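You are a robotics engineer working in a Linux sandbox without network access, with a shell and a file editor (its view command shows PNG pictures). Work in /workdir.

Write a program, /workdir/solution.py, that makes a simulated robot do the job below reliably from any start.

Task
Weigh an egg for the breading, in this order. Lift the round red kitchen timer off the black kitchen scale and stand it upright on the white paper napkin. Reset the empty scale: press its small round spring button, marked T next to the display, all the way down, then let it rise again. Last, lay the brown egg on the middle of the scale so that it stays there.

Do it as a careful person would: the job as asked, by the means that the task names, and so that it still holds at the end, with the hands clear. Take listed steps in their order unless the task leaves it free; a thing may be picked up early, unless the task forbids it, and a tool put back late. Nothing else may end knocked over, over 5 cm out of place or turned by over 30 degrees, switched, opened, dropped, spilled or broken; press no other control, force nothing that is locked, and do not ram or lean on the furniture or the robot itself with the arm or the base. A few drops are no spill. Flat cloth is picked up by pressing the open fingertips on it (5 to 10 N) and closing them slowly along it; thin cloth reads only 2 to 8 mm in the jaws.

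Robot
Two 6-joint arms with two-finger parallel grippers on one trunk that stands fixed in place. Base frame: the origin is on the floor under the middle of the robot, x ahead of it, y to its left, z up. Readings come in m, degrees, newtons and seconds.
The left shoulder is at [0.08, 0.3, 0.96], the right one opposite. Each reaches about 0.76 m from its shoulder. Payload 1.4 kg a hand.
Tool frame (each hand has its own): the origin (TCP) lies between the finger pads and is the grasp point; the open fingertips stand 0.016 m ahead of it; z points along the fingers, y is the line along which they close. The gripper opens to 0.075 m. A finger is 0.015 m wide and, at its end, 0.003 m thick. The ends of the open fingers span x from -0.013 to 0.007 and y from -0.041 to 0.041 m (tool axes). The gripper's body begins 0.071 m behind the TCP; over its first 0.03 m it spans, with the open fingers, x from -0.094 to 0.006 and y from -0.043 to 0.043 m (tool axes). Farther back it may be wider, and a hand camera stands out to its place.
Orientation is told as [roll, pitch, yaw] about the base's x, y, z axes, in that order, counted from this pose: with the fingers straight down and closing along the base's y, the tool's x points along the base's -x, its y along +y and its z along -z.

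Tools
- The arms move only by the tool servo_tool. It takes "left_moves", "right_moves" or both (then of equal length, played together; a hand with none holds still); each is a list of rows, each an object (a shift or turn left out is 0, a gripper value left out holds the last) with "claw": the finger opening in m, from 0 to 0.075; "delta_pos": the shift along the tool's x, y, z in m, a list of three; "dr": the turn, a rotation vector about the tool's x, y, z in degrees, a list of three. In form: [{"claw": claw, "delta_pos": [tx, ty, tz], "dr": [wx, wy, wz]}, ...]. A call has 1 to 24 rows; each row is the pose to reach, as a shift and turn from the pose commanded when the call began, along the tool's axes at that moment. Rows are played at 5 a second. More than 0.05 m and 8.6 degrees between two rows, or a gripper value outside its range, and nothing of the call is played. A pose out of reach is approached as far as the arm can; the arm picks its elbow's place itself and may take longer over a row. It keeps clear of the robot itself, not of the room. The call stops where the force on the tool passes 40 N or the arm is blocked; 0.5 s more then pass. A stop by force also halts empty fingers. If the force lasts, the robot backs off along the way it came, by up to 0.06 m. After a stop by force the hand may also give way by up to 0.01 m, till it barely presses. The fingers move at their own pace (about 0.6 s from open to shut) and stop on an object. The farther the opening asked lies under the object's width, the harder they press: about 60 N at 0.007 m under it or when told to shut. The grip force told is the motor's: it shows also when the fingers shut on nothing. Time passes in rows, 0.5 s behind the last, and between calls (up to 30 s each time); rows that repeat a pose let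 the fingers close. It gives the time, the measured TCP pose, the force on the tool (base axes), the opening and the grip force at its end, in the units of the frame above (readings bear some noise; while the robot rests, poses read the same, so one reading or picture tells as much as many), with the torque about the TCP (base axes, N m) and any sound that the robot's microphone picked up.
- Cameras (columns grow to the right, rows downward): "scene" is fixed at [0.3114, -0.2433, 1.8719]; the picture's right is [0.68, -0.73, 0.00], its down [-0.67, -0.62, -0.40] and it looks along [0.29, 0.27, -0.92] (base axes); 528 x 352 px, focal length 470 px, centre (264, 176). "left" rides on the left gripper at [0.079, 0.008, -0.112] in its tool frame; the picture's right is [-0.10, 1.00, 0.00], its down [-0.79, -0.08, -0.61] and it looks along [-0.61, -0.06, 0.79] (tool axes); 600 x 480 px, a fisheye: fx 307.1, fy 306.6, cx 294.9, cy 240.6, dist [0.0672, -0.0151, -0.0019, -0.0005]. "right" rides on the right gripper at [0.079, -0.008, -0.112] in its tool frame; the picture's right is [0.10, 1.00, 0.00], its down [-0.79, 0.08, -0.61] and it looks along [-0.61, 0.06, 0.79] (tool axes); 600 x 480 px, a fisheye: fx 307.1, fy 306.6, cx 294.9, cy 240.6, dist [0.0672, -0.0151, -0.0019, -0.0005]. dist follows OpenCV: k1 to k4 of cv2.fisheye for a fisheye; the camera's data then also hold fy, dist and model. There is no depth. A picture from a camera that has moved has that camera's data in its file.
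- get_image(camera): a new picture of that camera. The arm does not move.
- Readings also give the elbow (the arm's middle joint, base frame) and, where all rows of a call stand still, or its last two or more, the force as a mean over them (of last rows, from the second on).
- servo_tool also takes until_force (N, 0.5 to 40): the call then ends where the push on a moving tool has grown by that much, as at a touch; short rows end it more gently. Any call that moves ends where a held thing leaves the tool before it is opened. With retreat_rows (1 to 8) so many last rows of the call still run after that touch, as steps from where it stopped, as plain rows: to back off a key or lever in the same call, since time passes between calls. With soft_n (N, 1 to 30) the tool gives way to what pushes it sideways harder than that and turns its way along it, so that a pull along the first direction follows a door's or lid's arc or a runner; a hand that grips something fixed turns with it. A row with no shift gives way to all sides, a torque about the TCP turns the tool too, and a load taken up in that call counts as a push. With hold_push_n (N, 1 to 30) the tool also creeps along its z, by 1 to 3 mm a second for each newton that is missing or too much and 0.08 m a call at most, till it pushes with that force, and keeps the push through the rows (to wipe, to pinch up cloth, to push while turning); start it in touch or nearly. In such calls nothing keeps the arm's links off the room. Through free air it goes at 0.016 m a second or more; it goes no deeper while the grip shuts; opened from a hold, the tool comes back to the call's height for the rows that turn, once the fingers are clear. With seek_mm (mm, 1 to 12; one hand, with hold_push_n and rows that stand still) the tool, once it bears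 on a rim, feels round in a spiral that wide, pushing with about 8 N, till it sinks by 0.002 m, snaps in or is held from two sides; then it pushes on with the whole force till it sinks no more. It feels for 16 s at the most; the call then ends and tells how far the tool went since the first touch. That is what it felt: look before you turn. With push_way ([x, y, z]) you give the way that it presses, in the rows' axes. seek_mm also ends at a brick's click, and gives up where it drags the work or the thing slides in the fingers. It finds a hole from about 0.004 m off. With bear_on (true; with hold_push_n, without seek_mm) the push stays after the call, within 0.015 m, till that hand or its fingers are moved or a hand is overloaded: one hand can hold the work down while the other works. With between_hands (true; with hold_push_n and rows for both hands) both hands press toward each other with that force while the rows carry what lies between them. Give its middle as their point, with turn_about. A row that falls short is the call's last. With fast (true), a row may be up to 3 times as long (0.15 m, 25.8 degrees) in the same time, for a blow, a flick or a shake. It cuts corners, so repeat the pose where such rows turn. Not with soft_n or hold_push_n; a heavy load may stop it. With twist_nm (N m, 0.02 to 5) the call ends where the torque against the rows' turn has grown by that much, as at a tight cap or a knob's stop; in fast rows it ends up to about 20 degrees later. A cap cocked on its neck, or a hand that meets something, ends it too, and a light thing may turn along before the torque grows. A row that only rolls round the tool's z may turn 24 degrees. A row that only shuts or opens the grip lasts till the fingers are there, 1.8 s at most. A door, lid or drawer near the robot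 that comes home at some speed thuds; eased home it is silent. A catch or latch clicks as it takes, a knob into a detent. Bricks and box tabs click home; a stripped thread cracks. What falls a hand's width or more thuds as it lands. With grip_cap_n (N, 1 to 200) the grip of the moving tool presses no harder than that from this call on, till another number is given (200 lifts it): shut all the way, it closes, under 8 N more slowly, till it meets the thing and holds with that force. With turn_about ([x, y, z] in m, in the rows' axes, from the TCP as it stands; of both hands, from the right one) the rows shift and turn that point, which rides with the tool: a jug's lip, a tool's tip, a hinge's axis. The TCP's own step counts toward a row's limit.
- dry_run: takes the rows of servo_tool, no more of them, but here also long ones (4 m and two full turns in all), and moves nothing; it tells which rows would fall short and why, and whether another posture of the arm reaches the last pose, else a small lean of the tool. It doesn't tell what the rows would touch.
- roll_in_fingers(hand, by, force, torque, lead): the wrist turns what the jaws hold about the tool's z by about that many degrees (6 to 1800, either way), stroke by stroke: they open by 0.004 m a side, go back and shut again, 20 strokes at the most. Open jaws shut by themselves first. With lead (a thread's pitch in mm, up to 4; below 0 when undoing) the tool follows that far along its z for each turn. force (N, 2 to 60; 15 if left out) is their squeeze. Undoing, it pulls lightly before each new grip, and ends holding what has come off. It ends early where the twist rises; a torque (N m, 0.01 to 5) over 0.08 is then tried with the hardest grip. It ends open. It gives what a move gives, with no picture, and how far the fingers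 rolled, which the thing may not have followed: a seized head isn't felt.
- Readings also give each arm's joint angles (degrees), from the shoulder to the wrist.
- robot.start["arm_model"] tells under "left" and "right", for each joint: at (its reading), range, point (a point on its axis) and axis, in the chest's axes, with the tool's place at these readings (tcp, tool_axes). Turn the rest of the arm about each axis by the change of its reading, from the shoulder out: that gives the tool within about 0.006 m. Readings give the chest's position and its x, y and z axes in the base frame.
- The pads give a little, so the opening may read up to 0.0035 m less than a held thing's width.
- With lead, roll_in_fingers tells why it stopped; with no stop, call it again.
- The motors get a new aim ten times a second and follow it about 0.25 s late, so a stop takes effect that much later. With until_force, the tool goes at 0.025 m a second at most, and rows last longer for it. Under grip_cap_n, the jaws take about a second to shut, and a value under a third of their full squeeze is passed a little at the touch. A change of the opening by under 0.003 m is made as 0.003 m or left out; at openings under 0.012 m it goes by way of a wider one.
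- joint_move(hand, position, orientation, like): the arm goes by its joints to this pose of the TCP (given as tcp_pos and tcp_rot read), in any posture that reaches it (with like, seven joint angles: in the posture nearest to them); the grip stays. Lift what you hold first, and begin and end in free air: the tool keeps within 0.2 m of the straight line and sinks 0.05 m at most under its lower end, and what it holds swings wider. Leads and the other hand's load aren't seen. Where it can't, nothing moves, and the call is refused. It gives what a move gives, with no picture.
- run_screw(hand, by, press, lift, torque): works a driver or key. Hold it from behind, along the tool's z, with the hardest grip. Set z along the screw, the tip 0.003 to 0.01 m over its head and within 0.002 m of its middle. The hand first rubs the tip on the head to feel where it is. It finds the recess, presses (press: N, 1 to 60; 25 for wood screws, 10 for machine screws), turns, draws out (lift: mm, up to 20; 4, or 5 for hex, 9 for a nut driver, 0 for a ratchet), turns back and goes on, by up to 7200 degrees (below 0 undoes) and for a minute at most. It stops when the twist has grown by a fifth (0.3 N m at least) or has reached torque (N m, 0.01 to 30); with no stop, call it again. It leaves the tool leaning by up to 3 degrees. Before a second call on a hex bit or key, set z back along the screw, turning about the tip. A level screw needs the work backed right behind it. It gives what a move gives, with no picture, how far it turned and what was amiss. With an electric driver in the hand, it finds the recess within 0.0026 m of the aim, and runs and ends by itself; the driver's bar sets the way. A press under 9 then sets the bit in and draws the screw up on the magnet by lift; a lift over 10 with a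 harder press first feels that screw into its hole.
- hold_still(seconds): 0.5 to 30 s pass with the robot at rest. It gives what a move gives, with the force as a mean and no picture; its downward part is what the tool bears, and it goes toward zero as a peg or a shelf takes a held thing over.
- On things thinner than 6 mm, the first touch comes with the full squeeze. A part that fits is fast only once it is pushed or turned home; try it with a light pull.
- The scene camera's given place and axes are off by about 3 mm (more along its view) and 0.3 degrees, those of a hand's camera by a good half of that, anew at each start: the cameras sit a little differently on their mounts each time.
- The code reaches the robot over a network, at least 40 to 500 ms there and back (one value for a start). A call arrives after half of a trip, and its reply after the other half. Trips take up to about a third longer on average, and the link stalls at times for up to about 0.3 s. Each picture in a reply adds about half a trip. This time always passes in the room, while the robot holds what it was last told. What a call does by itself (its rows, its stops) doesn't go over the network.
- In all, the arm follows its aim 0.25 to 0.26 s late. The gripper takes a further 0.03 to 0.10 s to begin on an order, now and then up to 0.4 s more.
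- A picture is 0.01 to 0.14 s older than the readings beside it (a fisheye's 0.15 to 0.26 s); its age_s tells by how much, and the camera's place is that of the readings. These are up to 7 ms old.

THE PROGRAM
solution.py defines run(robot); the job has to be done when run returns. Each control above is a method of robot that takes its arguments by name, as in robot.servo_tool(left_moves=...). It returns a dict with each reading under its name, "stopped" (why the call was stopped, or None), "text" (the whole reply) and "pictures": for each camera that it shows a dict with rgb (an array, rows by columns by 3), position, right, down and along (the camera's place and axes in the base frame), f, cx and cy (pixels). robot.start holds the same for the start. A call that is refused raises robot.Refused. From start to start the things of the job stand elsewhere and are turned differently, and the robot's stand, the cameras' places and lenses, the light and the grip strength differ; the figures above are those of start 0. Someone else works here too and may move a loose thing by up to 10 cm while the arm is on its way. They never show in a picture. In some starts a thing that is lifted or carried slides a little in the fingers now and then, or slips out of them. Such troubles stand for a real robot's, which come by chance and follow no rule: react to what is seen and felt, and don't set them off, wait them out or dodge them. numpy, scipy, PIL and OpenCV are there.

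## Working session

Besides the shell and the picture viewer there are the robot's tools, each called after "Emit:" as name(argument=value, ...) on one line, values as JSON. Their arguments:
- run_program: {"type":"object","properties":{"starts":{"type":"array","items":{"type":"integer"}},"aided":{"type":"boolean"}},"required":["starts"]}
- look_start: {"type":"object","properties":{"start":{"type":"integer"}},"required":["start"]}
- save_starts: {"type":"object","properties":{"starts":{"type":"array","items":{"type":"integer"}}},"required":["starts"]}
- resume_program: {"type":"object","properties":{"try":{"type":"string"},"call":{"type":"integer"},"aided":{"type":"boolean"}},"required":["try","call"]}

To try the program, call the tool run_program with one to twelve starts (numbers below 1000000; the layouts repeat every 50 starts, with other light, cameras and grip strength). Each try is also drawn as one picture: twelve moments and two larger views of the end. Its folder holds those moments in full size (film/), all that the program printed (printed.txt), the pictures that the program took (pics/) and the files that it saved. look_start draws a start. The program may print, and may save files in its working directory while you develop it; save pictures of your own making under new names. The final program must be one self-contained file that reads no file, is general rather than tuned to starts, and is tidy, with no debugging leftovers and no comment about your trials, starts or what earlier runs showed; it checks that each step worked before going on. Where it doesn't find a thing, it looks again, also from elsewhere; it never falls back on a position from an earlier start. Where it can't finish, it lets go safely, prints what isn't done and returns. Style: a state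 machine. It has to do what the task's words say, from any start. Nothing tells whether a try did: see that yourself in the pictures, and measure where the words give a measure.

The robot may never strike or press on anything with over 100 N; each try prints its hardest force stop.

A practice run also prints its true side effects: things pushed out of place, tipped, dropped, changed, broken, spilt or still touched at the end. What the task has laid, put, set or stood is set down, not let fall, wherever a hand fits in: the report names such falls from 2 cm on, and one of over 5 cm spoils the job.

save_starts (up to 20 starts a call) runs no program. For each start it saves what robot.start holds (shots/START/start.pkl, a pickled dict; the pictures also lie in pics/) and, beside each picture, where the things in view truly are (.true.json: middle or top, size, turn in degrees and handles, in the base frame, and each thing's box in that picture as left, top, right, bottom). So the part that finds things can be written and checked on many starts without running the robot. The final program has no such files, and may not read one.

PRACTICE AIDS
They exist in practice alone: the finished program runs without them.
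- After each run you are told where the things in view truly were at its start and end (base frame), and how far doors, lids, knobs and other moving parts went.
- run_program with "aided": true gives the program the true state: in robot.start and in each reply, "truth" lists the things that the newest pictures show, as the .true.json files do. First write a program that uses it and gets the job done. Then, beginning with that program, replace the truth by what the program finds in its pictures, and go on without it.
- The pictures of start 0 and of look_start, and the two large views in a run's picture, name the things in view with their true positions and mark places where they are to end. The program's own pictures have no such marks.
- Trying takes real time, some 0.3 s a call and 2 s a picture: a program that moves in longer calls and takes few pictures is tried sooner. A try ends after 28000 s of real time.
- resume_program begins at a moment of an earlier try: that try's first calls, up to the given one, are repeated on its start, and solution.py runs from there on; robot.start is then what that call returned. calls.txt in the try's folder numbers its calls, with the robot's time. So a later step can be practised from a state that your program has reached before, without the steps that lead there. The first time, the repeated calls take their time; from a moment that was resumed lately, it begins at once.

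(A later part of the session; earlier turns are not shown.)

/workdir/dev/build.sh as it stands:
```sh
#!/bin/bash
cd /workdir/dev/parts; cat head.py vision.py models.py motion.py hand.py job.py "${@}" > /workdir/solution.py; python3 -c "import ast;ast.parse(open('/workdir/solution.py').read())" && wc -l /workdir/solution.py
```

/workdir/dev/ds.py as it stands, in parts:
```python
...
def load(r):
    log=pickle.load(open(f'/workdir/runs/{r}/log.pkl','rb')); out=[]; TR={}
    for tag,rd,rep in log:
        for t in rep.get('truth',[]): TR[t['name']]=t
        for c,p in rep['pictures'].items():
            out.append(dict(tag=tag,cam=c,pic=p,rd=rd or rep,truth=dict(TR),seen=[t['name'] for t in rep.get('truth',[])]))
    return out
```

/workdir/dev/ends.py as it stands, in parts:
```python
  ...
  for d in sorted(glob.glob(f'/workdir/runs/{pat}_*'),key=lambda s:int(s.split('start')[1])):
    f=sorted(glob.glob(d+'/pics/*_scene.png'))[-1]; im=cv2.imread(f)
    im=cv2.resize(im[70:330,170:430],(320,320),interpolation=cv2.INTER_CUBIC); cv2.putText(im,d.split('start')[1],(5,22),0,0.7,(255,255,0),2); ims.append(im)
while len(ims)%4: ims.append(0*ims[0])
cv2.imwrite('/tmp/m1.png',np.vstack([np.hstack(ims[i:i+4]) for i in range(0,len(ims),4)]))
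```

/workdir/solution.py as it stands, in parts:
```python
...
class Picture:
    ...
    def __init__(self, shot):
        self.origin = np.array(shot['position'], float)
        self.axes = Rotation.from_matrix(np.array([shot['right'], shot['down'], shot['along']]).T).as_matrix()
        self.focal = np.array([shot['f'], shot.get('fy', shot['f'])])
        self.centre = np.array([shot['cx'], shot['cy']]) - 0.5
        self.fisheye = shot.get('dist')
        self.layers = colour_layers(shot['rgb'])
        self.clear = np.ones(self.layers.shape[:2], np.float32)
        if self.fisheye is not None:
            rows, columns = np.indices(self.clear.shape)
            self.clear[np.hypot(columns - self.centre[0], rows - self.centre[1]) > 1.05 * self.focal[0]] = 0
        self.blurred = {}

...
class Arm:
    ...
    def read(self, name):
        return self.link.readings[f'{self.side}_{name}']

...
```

```bash
cd /workdir; for s in 34 37; do ls runs/024_start$s/pics/*.png | xargs -n1 basename | head -14 | tr '\n' ' '; echo; sed -n 1,24p runs/024_start$s/calls.txt | tr '\n' ';'; echo; done; python3 - <<'E'
import glob,cv2,numpy as np
rows=[]
for s in (34,37):
    fs=[f for f in sorted(glob.glob(f'/workdir/runs/024_start{s}/pics/*.png')) if '/000_' not in f]
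    sc=[i for i,f in enumerate(fs) if 'scene' in f]
    pick=[fs[sc[0]]]+fs[sc[1]-2:sc[1]+1]
    ims=[]
    for f in pick:
        im=cv2.imread(f); im=cv2.resize(im,(int(im.shape[1]*280/im.shape[0]),280),interpolation=cv2.INTER_AREA); cv2.putText(im,f'{s} '+f.split('/')[-1],(5,20),0,0.6,(255,255,0),2); ims.append(im)
    rows.append(np.hstack(ims))
w=max(r.shape[1] for r in rows); cv2.imwrite('/tmp/m1.png',np.vstack([np.pad(r,((0,0),(0,w-r.shape[1]),(0,0))) for r in rows]))
E
```

```text
000_left.png 000_right.png 000_scene.png 004_scene.png 007_right.png 009_right.png 012_right.png 014_right.png 017_right.png 022_scene.png 026_right.png 028_right.png 031_right.png 033_right.png 
1 3.1 s servo_tool;2 6.5 s servo_tool;3 6.8 s get_image;4 12.4 s servo_tool;5 12.8 s get_image;6 15.5 s servo_tool;7 15.9 s get_image;8 18.4 s servo_tool;9 18.8 s get_image;10 20.9 s hold_still;11 21.4 s get_image;12 24.1 s servo_tool;13 24.6 s get_image;14 27.0 s servo_tool;15 28.9 s servo_tool;16 32.8 s servo_tool;17 33.2 s get_image;18 38.0 s servo_tool;19 39.3 s servo_tool;20 39.8 s get_image;21 41.8 s hold_still;22 42.2 s get_image;23 45.1 s servo_tool;24 45.5 s get_image;
000_left.png 000_right.png 000_scene.png 007_scene.png 010_right.png 012_right.png 015_right.png 017_right.png 020_right.png 025_scene.png 029_right.png 031_right.png 034_right.png 036_right.png 
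1 2.4 s servo_tool;2 5.7 s servo_tool;3 8.2 s servo_tool;4 11.5 s servo_tool;5 11.9 s get_image;6 17.8 s servo_tool;7 18.2 s get_image;8 22.1 s servo_tool;9 22.5 s get_image;10 25.2 s servo_tool;11 25.6 s get_image;12 27.7 s hold_still;13 28.1 s get_image;14 31.4 s servo_tool;15 31.8 s get_image;16 34.2 s servo_tool;17 36.3 s servo_tool;18 41.0 s servo_tool;19 41.4 s get_image;20 47.1 s servo_tool;21 48.4 s servo_tool;22 48.8 s get_image;23 51.1 s hold_still;24 51.5 s get_image;xargs: basename: terminated by signal 13
xargs: basename: terminated by signal 13
```

View /tmp/m1.png

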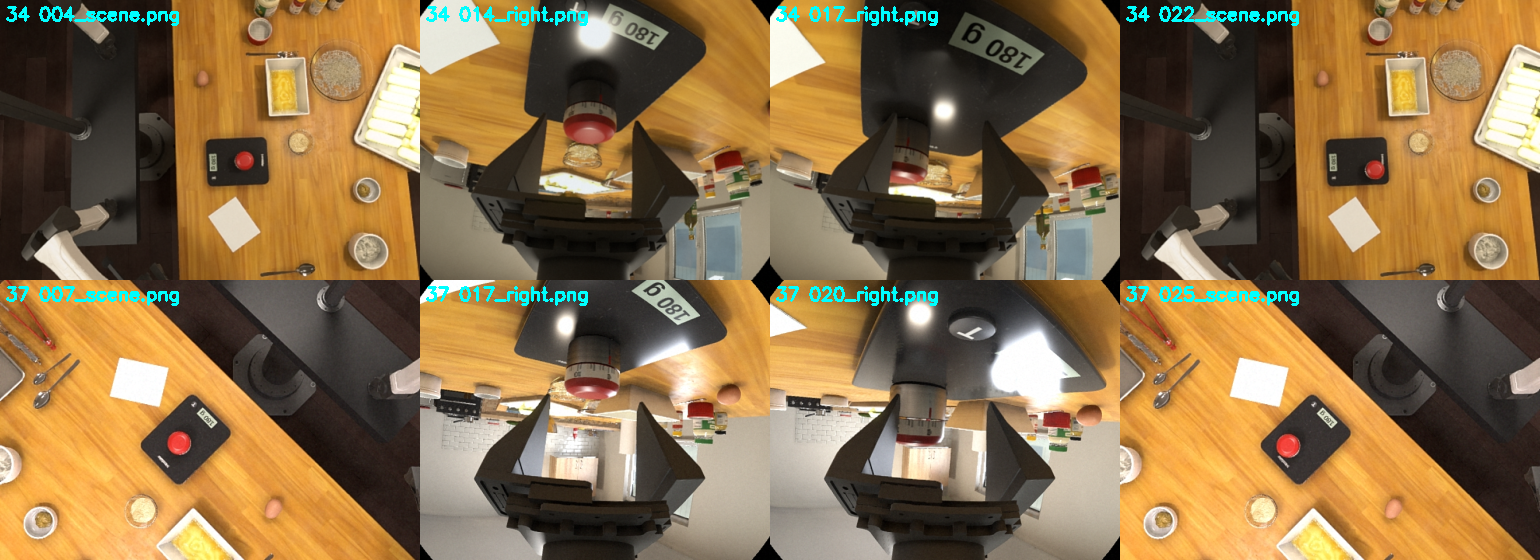

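Emit:
run_program(starts=[44,45,46,47,48,49,78,128,178,84,134,252], aided=false)

```text
start 44: the program ran to its end; ended at 143 s after 86 calls; force stops 0; side effects: none; picture: runs/025_start44/film.png
truly, at the start (base frame, m): kitchen timer middle [0.56, 0.05, 0.935], turned -90.0 degrees; paper napkin middle [0.518, -0.172, 0.901], its own corners [[0.429, -0.14, 0.9], [0.51, -0.266, 0.9], [0.51, -0.266, 0.901], [0.429, -0.14, 0.901]], 54% lying open; kitchen scale tare button middle [0.454, -0.005, 0.919], slid to -0.0 (shut 0.0, open 0.002); egg middle [0.545, 0.26, 0.921], turned -77.0 degrees; kitchen scale pan top [0.558, 0.05, 0.918], turned -90.0 degrees; dial middle [0.56, 0.05, 0.966], turned to 0.0 degrees (shut 0.0, open 355.0); kitchen scale middle [0.54, 0.05, 0.909], turned -90.0 degrees; small ramekin middle [0.645, 0.525, 0.923], turned -90.0 degrees; rectangular dish middle [0.722, 0.303, 0.934], turned -90.0 degrees; tongs middle [0.639, -0.562, 0.915], turned -92.0 degrees; fork middle [0.69, 0.445, 0.911], turned -4.0 degrees
truly, at the end (base frame, m): kitchen timer middle [0.519, -0.173, 0.918], turned -109.0 degrees; paper napkin middle [0.518, -0.172, 0.901], its own corners [[0.429, -0.14, 0.9], [0.51, -0.266, 0.9], [0.51, -0.266, 0.901], [0.429, -0.14, 0.901]], 54% lying open; kitchen scale tare button middle [0.454, -0.005, 0.919], slid to -0.0 (shut 0.0, open 0.002); egg middle [0.562, 0.046, 0.937], turned -41.0 degrees; kitchen scale pan top [0.558, 0.05, 0.918], turned -90.0 degrees; tongs middle [0.639, -0.562, 0.915], turned -92.0 degrees; dial middle [0.519, -0.173, 0.949], turned to 0.0 degrees (shut 0.0, open 355.0)
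truly, parts that move: kitchen scale tare button slides from 0 (shut) to 2 (open) mm: -0 at the start, -0 to 2 on the way, -0 at the end; dial turns from 0 (shut) to 355 (open) degrees: 0 at the start, 0 to 0 on the way, 0 at the end
The job is done.

start 45: the program ran to its end; ended at 130 s after 87 calls; force stops 0; side effects: none; picture: runs/025_start45/film.png
truly, at the start (base frame, m): kitchen timer middle [0.61, 0.05, 0.935], turned -90.0 degrees; paper napkin middle [0.568, -0.172, 0.901], its own corners [[0.479, -0.14, 0.9], [0.56, -0.266, 0.9], [0.56, -0.266, 0.901], [0.479, -0.14, 0.901]], 54% lying open; kitchen scale tare button middle [0.504, -0.005, 0.919], slid to -0.0 (shut 0.0, open 0.002); egg middle [0.512, 0.194, 0.921], turned -107.0 degrees; kitchen scale pan top [0.608, 0.05, 0.918], turned -90.0 degrees; kitchen scale middle [0.59, 0.05, 0.909], turned -90.0 degrees; dial middle [0.61, 0.05, 0.966], turned to 0.0 degrees (shut 0.0, open 355.0); teaspoon middle [0.725, -0.38, 0.907], turned -2.0 degrees
truly, at the end (base frame, m): kitchen timer middle [0.567, -0.174, 0.918], turned -108.0 degrees; paper napkin middle [0.568, -0.172, 0.901], its own corners [[0.479, -0.14, 0.9], [0.56, -0.266, 0.9], [0.56, -0.266, 0.901], [0.479, -0.14, 0.901]], 54% lying open; kitchen scale tare button middle [0.504, -0.005, 0.919], slid to -0.0 (shut 0.0, open 0.002); egg middle [0.601, 0.045, 0.937], turned 175.0 degrees; kitchen scale pan top [0.608, 0.05, 0.918], turned -90.0 degrees
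truly, parts that move: kitchen scale tare button slides from 0 (shut) to 2 (open) mm: -0 at the start, -0 to 2 on the way, -0 at the end; dial turns from 0 (shut) to 355 (open) degrees: 0 at the start, 0 to 0.1 on the way, 0.1 at the end
The job is done.

start 46: the program ran to its end; ended at 134 s after 84 calls; force stops 0; side effects: none; picture: runs/025_start46/film.png
truly, at the start (base frame, m): kitchen timer middle [0.56, 0.1, 0.935], turned -90.0 degrees; paper napkin middle [0.518, -0.122, 0.901], its own corners [[0.429, -0.09, 0.9], [0.51, -0.216, 0.9], [0.51, -0.216, 0.901], [0.429, -0.09, 0.901]], 54% lying open; kitchen scale tare button middle [0.454, 0.045, 0.919], slid to -0.0 (shut 0.0, open 0.002); egg middle [0.549, 0.256, 0.921], turned 110.0 degrees; kitchen scale pan top [0.558, 0.1, 0.918], turned -90.0 degrees; dial middle [0.56, 0.1, 0.966], turned to 0.0 degrees (shut 0.0, open 355.0); kitchen scale middle [0.54, 0.1, 0.909], turned -90.0 degrees; tongs middle [0.639, -0.512, 0.915], turned -92.0 degrees; rectangular dish middle [0.722, 0.353, 0.934], turned -90.0 degrees; small ramekin middle [0.645, 0.575, 0.923], turned -90.0 degrees
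truly, at the end (base frame, m): kitchen timer middle [0.524, -0.123, 0.918], turned -109.0 degrees; paper napkin middle [0.518, -0.122, 0.901], its own corners [[0.429, -0.09, 0.9], [0.51, -0.216, 0.9], [0.51, -0.216, 0.901], [0.429, -0.09, 0.901]], 54% lying open; kitchen scale tare button middle [0.454, 0.045, 0.919], slid to -0.0 (shut 0.0, open 0.002); egg middle [0.554, 0.099, 0.938], turned 145.0 degrees; kitchen scale pan top [0.558, 0.1, 0.918], turned -90.0 degrees; tongs middle [0.639, -0.512, 0.915], turned -92.0 degrees; small ramekin middle [0.645, 0.575, 0.923], turned -90.0 degrees
truly, parts that move: kitchen scale tare button slides from 0 (shut) to 2 (open) mm: -0 at the start, -0 to 2 on the way, -0 at the end; dial turns from 0 (shut) to 355 (open) degrees: 0 at the start, 0 to 0 on the way, 0 at the end
The job is done.

start 47: the program ran to its end; ended at 177 s after 106 calls; force stops 0; side effects: none; picture: runs/025_start47/film.png
truly, at the start (base frame, m): kitchen timer middle [0.61, 0.0, 0.935], turned -90.0 degrees; paper napkin middle [0.568, -0.222, 0.901], its own corners [[0.479, -0.19, 0.9], [0.56, -0.316, 0.9], [0.56, -0.316, 0.901], [0.479, -0.19, 0.901]], 54% lying open; kitchen scale tare button middle [0.504, -0.055, 0.919], slid to -0.0 (shut 0.0, open 0.002); egg middle [0.645, 0.272, 0.921], turned 71.0 degrees; kitchen scale pan top [0.608, 0.0, 0.918], turned -90.0 degrees; kitchen scale middle [0.59, 0.0, 0.909], turned -90.0 degrees; small ramekin middle [0.695, 0.475, 0.923], turned -90.0 degrees; dial middle [0.61, 0.0, 0.966], turned to 0.0 degrees (shut 0.0, open 355.0)
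truly, at the end (base frame, m): kitchen timer middle [0.571, -0.223, 0.918], turned -114.0 degrees; paper napkin middle [0.568, -0.222, 0.901], its own corners [[0.479, -0.19, 0.9], [0.56, -0.316, 0.9], [0.56, -0.316, 0.901], [0.479, -0.19, 0.901]], 54% lying open; kitchen scale tare button middle [0.504, -0.055, 0.919], slid to -0.0 (shut 0.0, open 0.002); egg middle [0.613, -0.001, 0.938], turned -4.0 degrees; kitchen scale pan top [0.608, 0.0, 0.918], turned -90.0 degrees; dial middle [0.571, -0.223, 0.949], turned to 1.0 degrees (shut 0.0, open 355.0)
truly, parts that move: kitchen scale tare button slides from 0 (shut) to 2 (open) mm: -0 at the start, -0 to 2 on the way, -0 at the end; dial turns from 0 (shut) to 355 (open) degrees: 0 at the start, 0 to 1 on the way, 1 at the end
take: the right hand does not see the timer where it was
The job is done.

start 48: the program ran to its end; ended at 178 s after 121 calls; force stops 0; side effects: none; picture: runs/025_start48/film.png
truly, at the start (base frame, m): kitchen timer middle [0.56, 0.1, 0.935], turned -90.0 degrees; paper napkin middle [0.518, -0.122, 0.901], its own corners [[0.429, -0.09, 0.9], [0.51, -0.216, 0.9], [0.51, -0.216, 0.901], [0.429, -0.09, 0.901]], 54% lying open; kitchen scale tare button middle [0.454, 0.045, 0.919], slid to -0.0 (shut 0.0, open 0.002); egg middle [0.507, 0.362, 0.921], turned 20.0 degrees; kitchen scale pan top [0.558, 0.1, 0.918], turned -90.0 degrees; dial middle [0.56, 0.1, 0.966], turned to 0.0 degrees (shut 0.0, open 355.0); kitchen scale middle [0.54, 0.1, 0.909], turned -90.0 degrees; tongs middle [0.639, -0.512, 0.915], turned -92.0 degrees; rectangular dish middle [0.722, 0.353, 0.934], turned -90.0 degrees
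truly, at the end (base frame, m): kitchen timer middle [0.52, -0.126, 0.918], turned -108.0 degrees; paper napkin middle [0.518, -0.122, 0.901], its own corners [[0.429, -0.089, 0.9], [0.51, -0.216, 0.9], [0.51, -0.216, 0.901], [0.429, -0.089, 0.901]], 54% lying open; kitchen scale tare button middle [0.454, 0.045, 0.919], slid to -0.0 (shut 0.0, open 0.002); egg middle [0.562, 0.097, 0.937], turned -12.0 degrees; kitchen scale pan top [0.558, 0.1, 0.918], turned -90.0 degrees; tongs middle [0.639, -0.512, 0.915], turned -92.0 degrees; small ramekin middle [0.645, 0.575, 0.923], turned -90.0 degrees
truly, parts that move: kitchen scale tare button slides from 0 (shut) to 2 (open) mm: -0 at the start, -0 to 2 on the way, -0 at the end; dial turns from 0 (shut) to 355 (open) degrees: 0 at the start, 0 to 1.3 on the way, 1 at the end
The job is done.

start 49: the program ran to its end; ended at 133 s after 89 calls; force stops 0; side effects: none; picture: runs/025_start49/film.png
truly, at the start (base frame, m): kitchen timer middle [0.56, 0.05, 0.935], turned -90.0 degrees; paper napkin middle [0.518, -0.172, 0.901], its own corners [[0.429, -0.14, 0.9], [0.51, -0.266, 0.9], [0.51, -0.266, 0.901], [0.429, -0.14, 0.901]], 54% lying open; kitchen scale tare button middle [0.454, -0.005, 0.919], slid to -0.0 (shut 0.0, open 0.002); egg middle [0.408, 0.198, 0.921], turned 72.0 degrees; kitchen scale pan top [0.558, 0.05, 0.918], turned -90.0 degrees; dial middle [0.56, 0.05, 0.966], turned to 0.0 degrees (shut 0.0, open 355.0); kitchen scale middle [0.54, 0.05, 0.909], turned -90.0 degrees; small ramekin middle [0.645, 0.525, 0.923], turned -90.0 degrees; rectangular dish middle [0.722, 0.303, 0.934], turned -90.0 degrees; tongs middle [0.639, -0.562, 0.915], turned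 -92.0 degrees; fork middle [0.69, 0.445, 0.911], turned -4.0 degrees
truly, at the end (base frame, m): kitchen timer middle [0.521, -0.171, 0.918], turned -113.0 degrees; paper napkin middle [0.518, -0.172, 0.901], its own corners [[0.429, -0.14, 0.9], [0.51, -0.266, 0.9], [0.51, -0.266, 0.901], [0.429, -0.14, 0.901]], 54% lying open; kitchen scale tare button middle [0.454, -0.005, 0.919], slid to -0.0 (shut 0.0, open 0.002); egg middle [0.564, 0.055, 0.938], turned 34.0 degrees; kitchen scale pan top [0.558, 0.05, 0.918], turned -90.0 degrees; dial middle [0.521, -0.171, 0.949], turned to 1.0 degrees (shut 0.0, open 355.0); small ramekin middle [0.645, 0.525, 0.923], turned -90.0 degrees; tongs middle [0.639, -0.562, 0.915], turned -92.0 degrees
truly, parts that move: kitchen scale tare button slides from 0 (shut) to 2 (open) mm: -0 at the start, -0 to 2 on the way, -0 at the end; dial turns from 0 (shut) to 355 (open) degrees: 0 at the start, 0 to 1.6 on the way, 1 at the end
The job is done.

start 78: the program ran to its end; ended at 148 s after 99 calls; force stops 0; side effects: none; picture: runs/025_start78/film.png
truly, at the start (base frame, m): kitchen timer middle [0.66, 0.05, 0.935], turned -90.0 degrees; paper napkin middle [0.618, -0.172, 0.901], its own corners [[0.529, -0.14, 0.9], [0.61, -0.266, 0.9], [0.61, -0.266, 0.901], [0.529, -0.14, 0.901]], 54% lying open; kitchen scale tare button middle [0.554, -0.005, 0.919], slid to -0.0 (shut 0.0, open 0.002); egg middle [0.526, 0.299, 0.921], turned -122.0 degrees; kitchen scale pan top [0.658, 0.05, 0.918], turned -90.0 degrees; kitchen scale middle [0.64, 0.05, 0.909], turned -90.0 degrees; dial middle [0.66, 0.05, 0.966], turned to 0.0 degrees (shut 0.0, open 355.0)
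truly, at the end (base frame, m): kitchen timer middle [0.619, -0.172, 0.918], turned -106.0 degrees; paper napkin middle [0.618, -0.172, 0.901], its own corners [[0.529, -0.14, 0.9], [0.61, -0.266, 0.9], [0.61, -0.266, 0.901], [0.529, -0.14, 0.901]], 54% lying open; kitchen scale tare button middle [0.554, -0.005, 0.919], slid to -0.0 (shut 0.0, open 0.002); egg middle [0.653, 0.051, 0.938], turned 165.0 degrees; kitchen scale pan top [0.658, 0.05, 0.918], turned -90.0 degrees
truly, parts that move: kitchen scale tare button slides from 0 (shut) to 2 (open) mm: -0 at the start, -0 to 2 on the way, -0 at the end; dial turns from 0 (shut) to 355 (open) degrees: 0 at the start, 0 to 0 on the way, 0 at the end
The job is done.

start 128: the program ran to its end; ended at 134 s after 96 calls; force stops 0; side effects: none; picture: runs/025_start128/film.png
truly, at the start (base frame, m): kitchen timer middle [0.66, 0.05, 0.935], turned -90.0 degrees; paper napkin middle [0.618, -0.172, 0.901], its own corners [[0.529, -0.14, 0.9], [0.61, -0.266, 0.9], [0.61, -0.266, 0.901], [0.529, -0.14, 0.901]], 54% lying open; kitchen scale tare button middle [0.554, -0.005, 0.919], slid to -0.0 (shut 0.0, open 0.002); egg middle [0.526, 0.299, 0.921], turned -122.0 degrees; kitchen scale pan top [0.658, 0.05, 0.918], turned -90.0 degrees; kitchen scale middle [0.64, 0.05, 0.909], turned -90.0 degrees; dial middle [0.66, 0.05, 0.966], turned to 0.0 degrees (shut 0.0, open 355.0)
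truly, at the end (base frame, m): kitchen timer middle [0.622, -0.17, 0.918], turned -105.0 degrees; paper napkin middle [0.618, -0.171, 0.901], its own corners [[0.53, -0.14, 0.9], [0.611, -0.265, 0.9], [0.611, -0.265, 0.901], [0.53, -0.14, 0.901]], 54% lying open; kitchen scale tare button middle [0.554, -0.005, 0.919], slid to -0.0 (shut 0.0, open 0.002); egg middle [0.651, 0.044, 0.937], turned 165.0 degrees; kitchen scale pan top [0.658, 0.05, 0.918], turned -90.0 degrees
truly, parts that move: kitchen scale tare button slides from 0 (shut) to 2 (open) mm: -0 at the start, -0 to 2 on the way, -0 at the end; dial turns from 0 (shut) to 355 (open) degrees: 0 at the start, 0 to 0 on the way, 0 at the end
The job is done.

start 178: the program ran to its end; ended at 135 s after 94 calls; force stops 0; side effects: none; picture: runs/025_start178/film.png
truly, at the start (base frame, m): kitchen timer middle [0.66, 0.05, 0.935], turned -90.0 degrees; paper napkin middle [0.618, -0.172, 0.901], its own corners [[0.529, -0.14, 0.9], [0.61, -0.266, 0.9], [0.61, -0.266, 0.901], [0.529, -0.14, 0.901]], 54% lying open; kitchen scale tare button middle [0.554, -0.005, 0.919], slid to -0.0 (shut 0.0, open 0.002); egg middle [0.526, 0.299, 0.921], turned -122.0 degrees; kitchen scale pan top [0.658, 0.05, 0.918], turned -90.0 degrees; kitchen scale middle [0.64, 0.05, 0.909], turned -90.0 degrees; dial middle [0.66, 0.05, 0.966], turned to 0.0 degrees (shut 0.0, open 355.0)
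truly, at the end (base frame, m): kitchen timer middle [0.618, -0.172, 0.918], turned -107.0 degrees; paper napkin middle [0.618, -0.172, 0.901], its own corners [[0.529, -0.14, 0.9], [0.61, -0.266, 0.9], [0.61, -0.266, 0.901], [0.529, -0.14, 0.901]], 54% lying open; kitchen scale tare button middle [0.554, -0.005, 0.919], slid to -0.0 (shut 0.0, open 0.002); egg middle [0.654, 0.049, 0.938], turned 154.0 degrees; kitchen scale pan top [0.658, 0.05, 0.918], turned -90.0 degrees
truly, parts that move: kitchen scale tare button slides from 0 (shut) to 2 (open) mm: -0 at the start, -0 to 2 on the way, -0 at the end; dial turns from 0 (shut) to 355 (open) degrees: 0 at the start, 0 to 0 on the way, 0 at the end
The job is done.

start 84: the program ran to its end; ended at 130 s after 92 calls; force stops 0; side effects: none; picture: runs/025_start84/film.png
truly, at the start (base frame, m): kitchen timer middle [0.56, -0.15, 0.935], turned -90.0 degrees; paper napkin middle [0.518, -0.372, 0.901], its own corners [[0.429, -0.34, 0.9], [0.51, -0.466, 0.9], [0.51, -0.466, 0.901], [0.429, -0.34, 0.901]], 54% lying open; kitchen scale tare button middle [0.454, -0.205, 0.919], slid to -0.0 (shut 0.0, open 0.002); egg middle [0.428, 0.158, 0.921], turned 93.0 degrees; kitchen scale pan top [0.558, -0.15, 0.918], turned -90.0 degrees; small ramekin middle [0.645, 0.325, 0.923], turned -90.0 degrees; lid middle [0.675, 0.43, 1.021], turned -80.0 degrees; mayonnaise jar middle [0.675, 0.43, 0.963], turned -80.0 degrees; lid middle [0.64, 0.525, 0.983], turned -102.0 degrees; mustard jar middle [0.64, 0.525, 0.943], turned -102.0 degrees; fork middle [0.69, 0.245, 0.911], turned -4.0 degrees; kitchen scale middle [0.54, -0.15, 0.909], turned -90.0 degrees
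truly, at the end (base frame, m): kitchen timer middle [0.515, -0.37, 0.918], turned -115.0 degrees; paper napkin middle [0.518, -0.372, 0.901], its own corners [[0.429, -0.34, 0.9], [0.51, -0.466, 0.9], [0.51, -0.466, 0.901], [0.429, -0.34, 0.901]], 54% lying open; kitchen scale tare button middle [0.454, -0.205, 0.919], slid to -0.0 (shut 0.0, open 0.002); egg middle [0.567, -0.139, 0.937], turned 25.0 degrees; kitchen scale pan top [0.558, -0.15, 0.918], turned -90.0 degrees; dial middle [0.515, -0.37, 0.949], turned to 0.0 degrees (shut 0.0, open 355.0); lid middle [0.64, 0.525, 0.983], turned -102.0 degrees; mustard jar middle [0.64, 0.525, 0.943], turned -102.0 degrees; lid middle [0.675, 0.43, 1.021], turned -80.0 degrees; mayonnaise jar middle [0.675, 0.43, 0.963], turned -80.0 degrees
truly, parts that move: kitchen scale tare button slides from 0 (shut) to 2 (open) mm: -0 at the start, -0 to 2 on the way, -0 at the end; dial turns from 0 (shut) to 355 (open) degrees: 0 at the start, 0 to 0 on the way, 0 at the end
The job is done.

start 134: the program ran to its end; ended at 123 s after 89 calls; force stops 0; side effects: none; picture: runs/025_start134/film.png
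truly, at the start (base frame, m): kitchen timer middle [0.56, -0.15, 0.935], turned -90.0 degrees; paper napkin middle [0.518, -0.372, 0.901], its own corners [[0.429, -0.34, 0.9], [0.51, -0.466, 0.9], [0.51, -0.466, 0.901], [0.429, -0.34, 0.901]], 54% lying open; kitchen scale tare button middle [0.454, -0.205, 0.919], slid to -0.0 (shut 0.0, open 0.002); egg middle [0.428, 0.158, 0.921], turned 93.0 degrees; kitchen scale pan top [0.558, -0.15, 0.918], turned -90.0 degrees; small ramekin middle [0.645, 0.325, 0.923], turned -90.0 degrees; lid middle [0.675, 0.43, 1.021], turned -80.0 degrees; mayonnaise jar middle [0.675, 0.43, 0.963], turned -80.0 degrees; lid middle [0.64, 0.525, 0.983], turned -102.0 degrees; mustard jar middle [0.64, 0.525, 0.943], turned -102.0 degrees; fork middle [0.69, 0.245, 0.911], turned -4.0 degrees; kitchen scale middle [0.54, -0.15, 0.909], turned -90.0 degrees
truly, at the end (base frame, m): kitchen timer middle [0.518, -0.372, 0.918], turned -115.0 degrees; paper napkin middle [0.518, -0.372, 0.901], its own corners [[0.429, -0.34, 0.9], [0.51, -0.466, 0.9], [0.51, -0.466, 0.901], [0.429, -0.34, 0.901]], 54% lying open; kitchen scale tare button middle [0.454, -0.205, 0.919], slid to -0.0 (shut 0.0, open 0.002); egg middle [0.564, -0.148, 0.938], turned 28.0 degrees; kitchen scale pan top [0.558, -0.15, 0.918], turned -90.0 degrees; dial middle [0.518, -0.372, 0.949], turned to 0.0 degrees (shut 0.0, open 355.0); lid middle [0.64, 0.525, 0.983], turned -102.0 degrees; mustard jar middle [0.64, 0.525, 0.943], turned -102.0 degrees; lid middle [0.675, 0.43, 1.021], turned -80.0 degrees; mayonnaise jar middle [0.675, 0.43, 0.963], turned -80.0 degrees
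truly, parts that move: kitchen scale tare button slides from 0 (shut) to 2 (open) mm: -0 at the start, -0 to 2 on the way, -0 at the end; dial turns from 0 (shut) to 355 (open) degrees: 0 at the start, 0 to 0 on the way, 0 at the end
The job is done.

start 252: the program ran to its end; ended at 182 s after 122 calls; force stops 0; side effects: none; picture: runs/025_start252/film.png
truly, at the start (base frame, m): kitchen timer middle [0.66, -0.05, 0.935], turned -90.0 degrees; paper napkin middle [0.618, -0.272, 0.901], its own corners [[0.529, -0.24, 0.9], [0.61, -0.366, 0.9], [0.61, -0.366, 0.901], [0.529, -0.24, 0.901]], 54% lying open; kitchen scale tare button middle [0.554, -0.105, 0.919], slid to -0.0 (shut 0.0, open 0.002); egg middle [0.525, 0.24, 0.921], turned -162.0 degrees; kitchen scale pan top [0.658, -0.05, 0.918], turned -90.0 degrees; kitchen scale middle [0.64, -0.05, 0.909], turned -90.0 degrees; dial middle [0.66, -0.05, 0.966], turned to 0.0 degrees (shut 0.0, open 355.0)
truly, at the end (base frame, m): kitchen timer middle [0.618, -0.272, 0.918], turned -113.0 degrees; paper napkin middle [0.618, -0.272, 0.901], its own corners [[0.529, -0.24, 0.9], [0.61, -0.366, 0.9], [0.61, -0.366, 0.901], [0.529, -0.24, 0.901]], 54% lying open; kitchen scale tare button middle [0.554, -0.105, 0.919], slid to -0.0 (shut 0.0, open 0.002); egg middle [0.654, -0.049, 0.937], turned -173.0 degrees; kitchen scale pan top [0.658, -0.05, 0.918], turned -90.0 degrees; dial middle [0.618, -0.272, 0.949], turned to 0.1 degrees (shut 0.0, open 355.0)
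truly, parts that move: kitchen scale tare button slides from 0 (shut) to 2 (open) mm: -0 at the start, -0 to 2 on the way, -0 at the end; dial turns from 0 (shut) to 355 (open) degrees: 0 at the start, 0 to 0.1 on the way, 0.1 at the end
The job is done.
```

```bash
cd /workdir; md5sum solution.py /tmp/final_v1.py runs/025_start252/solution.py; for d in runs/023_* runs/024_* runs/025_*; do n=$(ls $d/pics/*_scene.png | wc -l); [ $n -gt 6 ] && echo "$d scene pictures $n: $(tr '\n' '|' < $d/printed.txt)"; done; python3 - <<'E'
import glob,cv2,json,numpy as np
exec(open('/workdir/solution.py').read())
def crop(f,c,size=200):
    j=json.load(open(f[:-4]+'.json')); im=cv2.imread(f); R=np.array([j['right'],j['down'],j['along']])
    g=np.linspace(-0.23,0.23,size); P=np.stack(np.broadcast_arrays(c[0]-g[:,None],c[1]-g[None],0.92),-1)
    L=(P-j['position'])@R.T; u=(L[...,:2]/L[...,2:]*j['f']+[j['cx'],j['cy']]).astype(np.float32)
    return cv2.remap(im,u,None,cv2.INTER_CUBIC)
cen={32:(.54,.05),33:(.59,0),34:(.54,-.15),35:(.59,0),36:(.54,.05),37:(.59,0),38:(.54,0),39:(.59,0),40:(.54,.05),41:(.59,0),42:(.54,.05),43:(.54,.05),44:(.54,.05),45:(.59,.05),46:(.54,.1),47:(.59,0),48:(.54,.1),49:(.54,.05),28:(.64,.05),2:(.64,-.05),26:(.54,.05)}
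def tile(d,k):
    s=int(d.split('start')[1]); c=np.array(cen[s%50])+[0,-0.09]; im=crop(sorted(glob.glob(d+'/pics/*_scene.png'))[k],c)
    cv2.putText(im,f'{s}'+('' if k==-1 else f' #{k}'),(4,18),0,0.55,(255,255,0),2); return im
ims=[tile(d,-1) for d in sorted(glob.glob('/workdir/runs/02[45]_*'),key=lambda s:int(s.split('start')[1]))]
R='/workdir/runs/'
ims+=[tile(R+'025_start47',1),tile(R+'025_start47',2),tile(R+'023_start26',-3),tile(R+'024_start34',-3),tile(R+'025_start48',-3),tile(R+'025_start252',-3)]
cv2.imwrite('/tmp/m1.png',np.vstack([np.hstack(ims[i:i+6]) for i in range(0,len(ims),6)]))
E
```

```text
edee75e4d80372b7e8591685a6a77549  solution.py
edee75e4d80372b7e8591685a6a77549  /tmp/final_v1.py
edee75e4d80372b7e8591685a6a77549  runs/025_start252/solution.py
runs/023_start26 scene pictures 7: The job is done.|
runs/024_start34 scene pictures 8: take: the right hand does not see the timer where it was|The job is done.|
runs/024_start37 scene pictures 7: take: the right hand does not see the timer where it was|The job is done.|
runs/025_start252 scene pictures 7: The job is done.|
runs/025_start47 scene pictures 7: take: the right hand does not see the timer where it was|The job is done.|
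runs/025_start48 scene pictures 8: The job is done.|
```

View /tmp/m1.png

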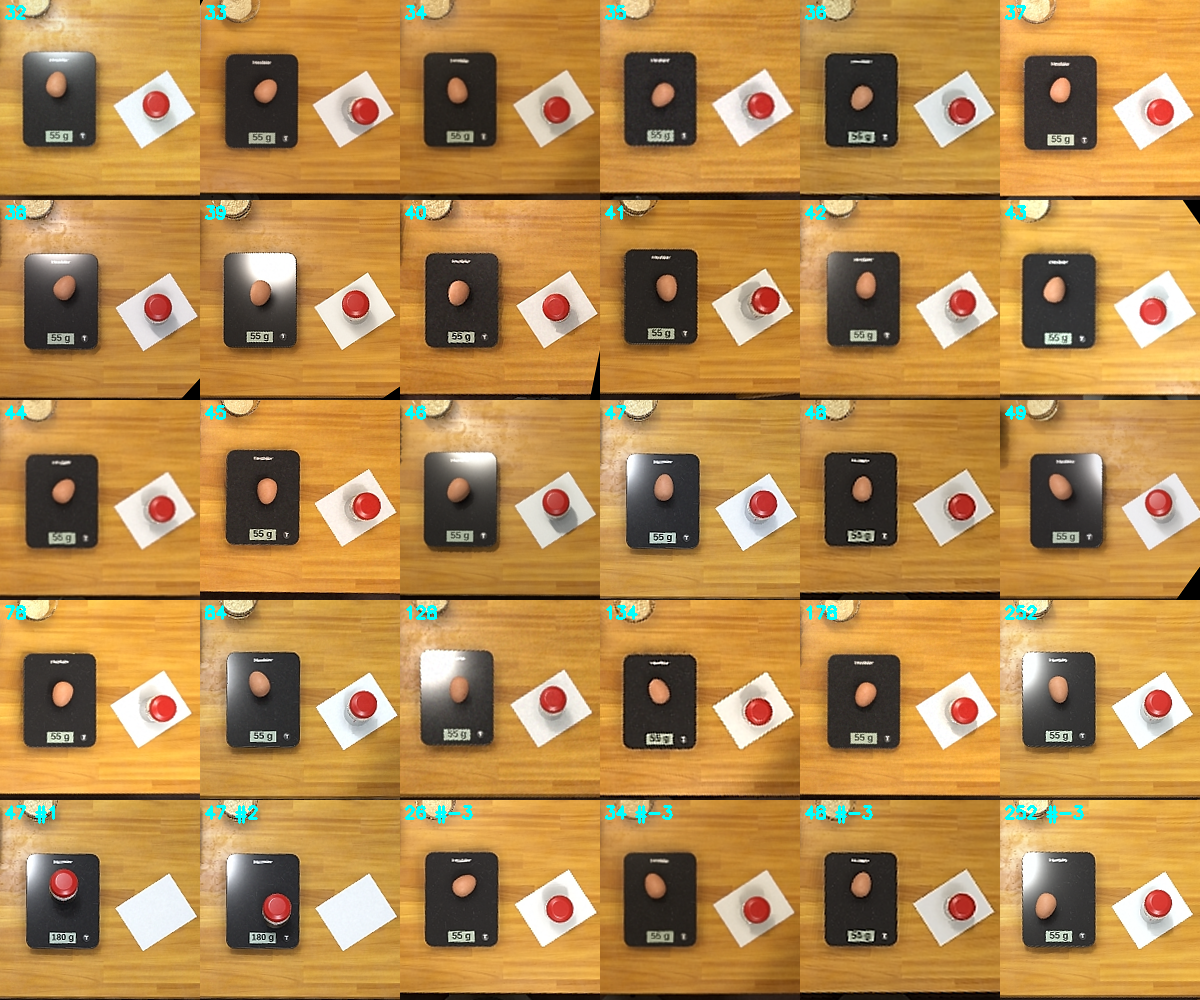

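```bash
cd /workdir; ls runs/025_start48/pics/*.png | sed 's/.*\///' | tr '\n' ' '; echo; awk '$4!="servo_tool"' runs/025_start48/calls.txt | tr '\n' ';'; python3 - <<'E'
import glob,cv2,json,numpy as np
ims=[]
for f in sorted(glob.glob('/workdir/runs/025_start48/pics/*_scene.png')):
    j=json.load(open(f[:-4]+'.json')); im=cv2.imread(f); R=np.array([j['right'],j['down'],j['along']])
    g=np.linspace(-0.33,0.33,280); P=np.stack(np.broadcast_arrays(.54-g[:,None],.1-g[None],0.92),-1)
    L=(P-j['position'])@R.T; u=(L[...,:2]/L[...,2:]*j['f']+[j['cx'],j['cy']]).astype(np.float32)
    im=cv2.remap(im,u,None,cv2.INTER_CUBIC); cv2.putText(im,f.split('/')[-1][:3],(4,18),0,0.55,(255,255,0),2); ims.append(im)
cv2.imwrite('/tmp/m1.png',np.vstack([np.hstack(ims[:4]),np.hstack(ims[4:])]))
E
```

```text
000_left.png 000_right.png 000_scene.png 004_scene.png 007_left.png 009_left.png 012_left.png 014_left.png 016_left.png 019_left.png 026_left.png 031_left.png 033_left.png 048_scene.png 052_left.png 054_left.png 064_scene.png 068_left.png 070_left.png 072_left.png 075_left.png 077_left.png 082_left.png 084_left.png 088_left.png 090_left.png 093_left.png 107_scene.png 109_scene.png 112_left.png 115_left.png 117_left.png 119_left.png 121_left.png 126_left.png 142_scene.png 144_scene.png 
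3 6.3 s get_image;5 11.6 s get_image;7 14.7 s get_image;9 17.7 s get_image;10 19.4 s hold_still;11 19.6 s get_image;13 22.2 s get_image;15 24.6 s get_image;21 32.2 s get_image;25 38.0 s get_image;27 41.0 s get_image;39 59.7 s get_image;42 66.8 s get_image;44 68.3 s get_image;52 82.5 s get_image;55 88.5 s get_image;56 90.2 s hold_still;57 90.3 s get_image;59 92.7 s get_image;61 95.1 s get_image;63 96.4 s get_image;67 103.2 s get_image;69 105.6 s get_image;72 108.6 s get_image;74 111.1 s get_image;76 113.6 s get_image;88 129.9 s get_image;89 134.3 s hold_still;90 134.5 s get_image;93 140.9 s get_image;94 142.7 s hold_still;95 142.9 s get_image;97 145.3 s get_image;99 147.9 s get_image;101 149.1 s get_image;105 154.9 s get_image;119 172.8 s get_image;120 177.3 s hold_still;121 177.5 s get_image;
```

View /tmp/m1.png

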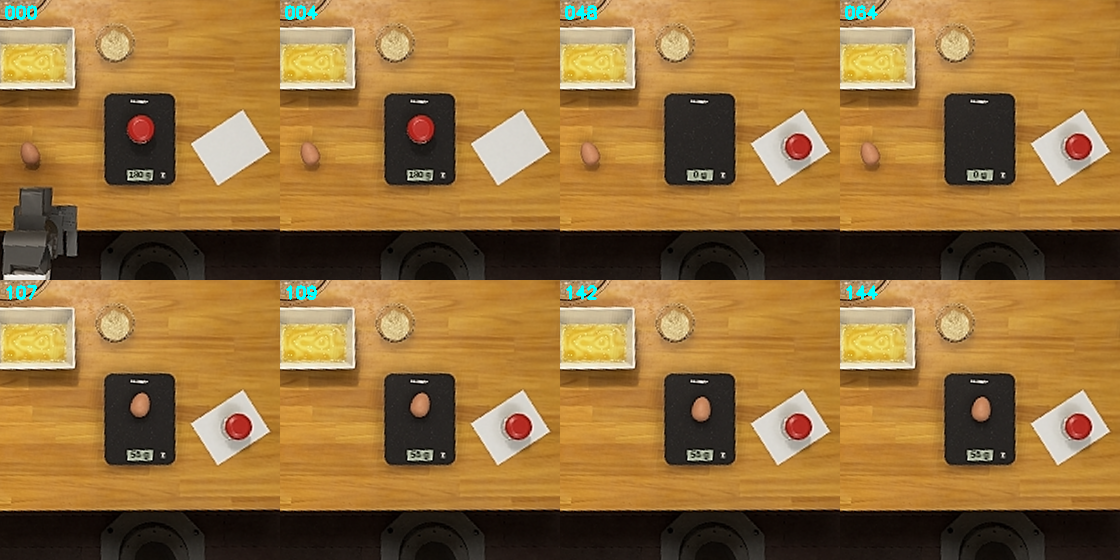

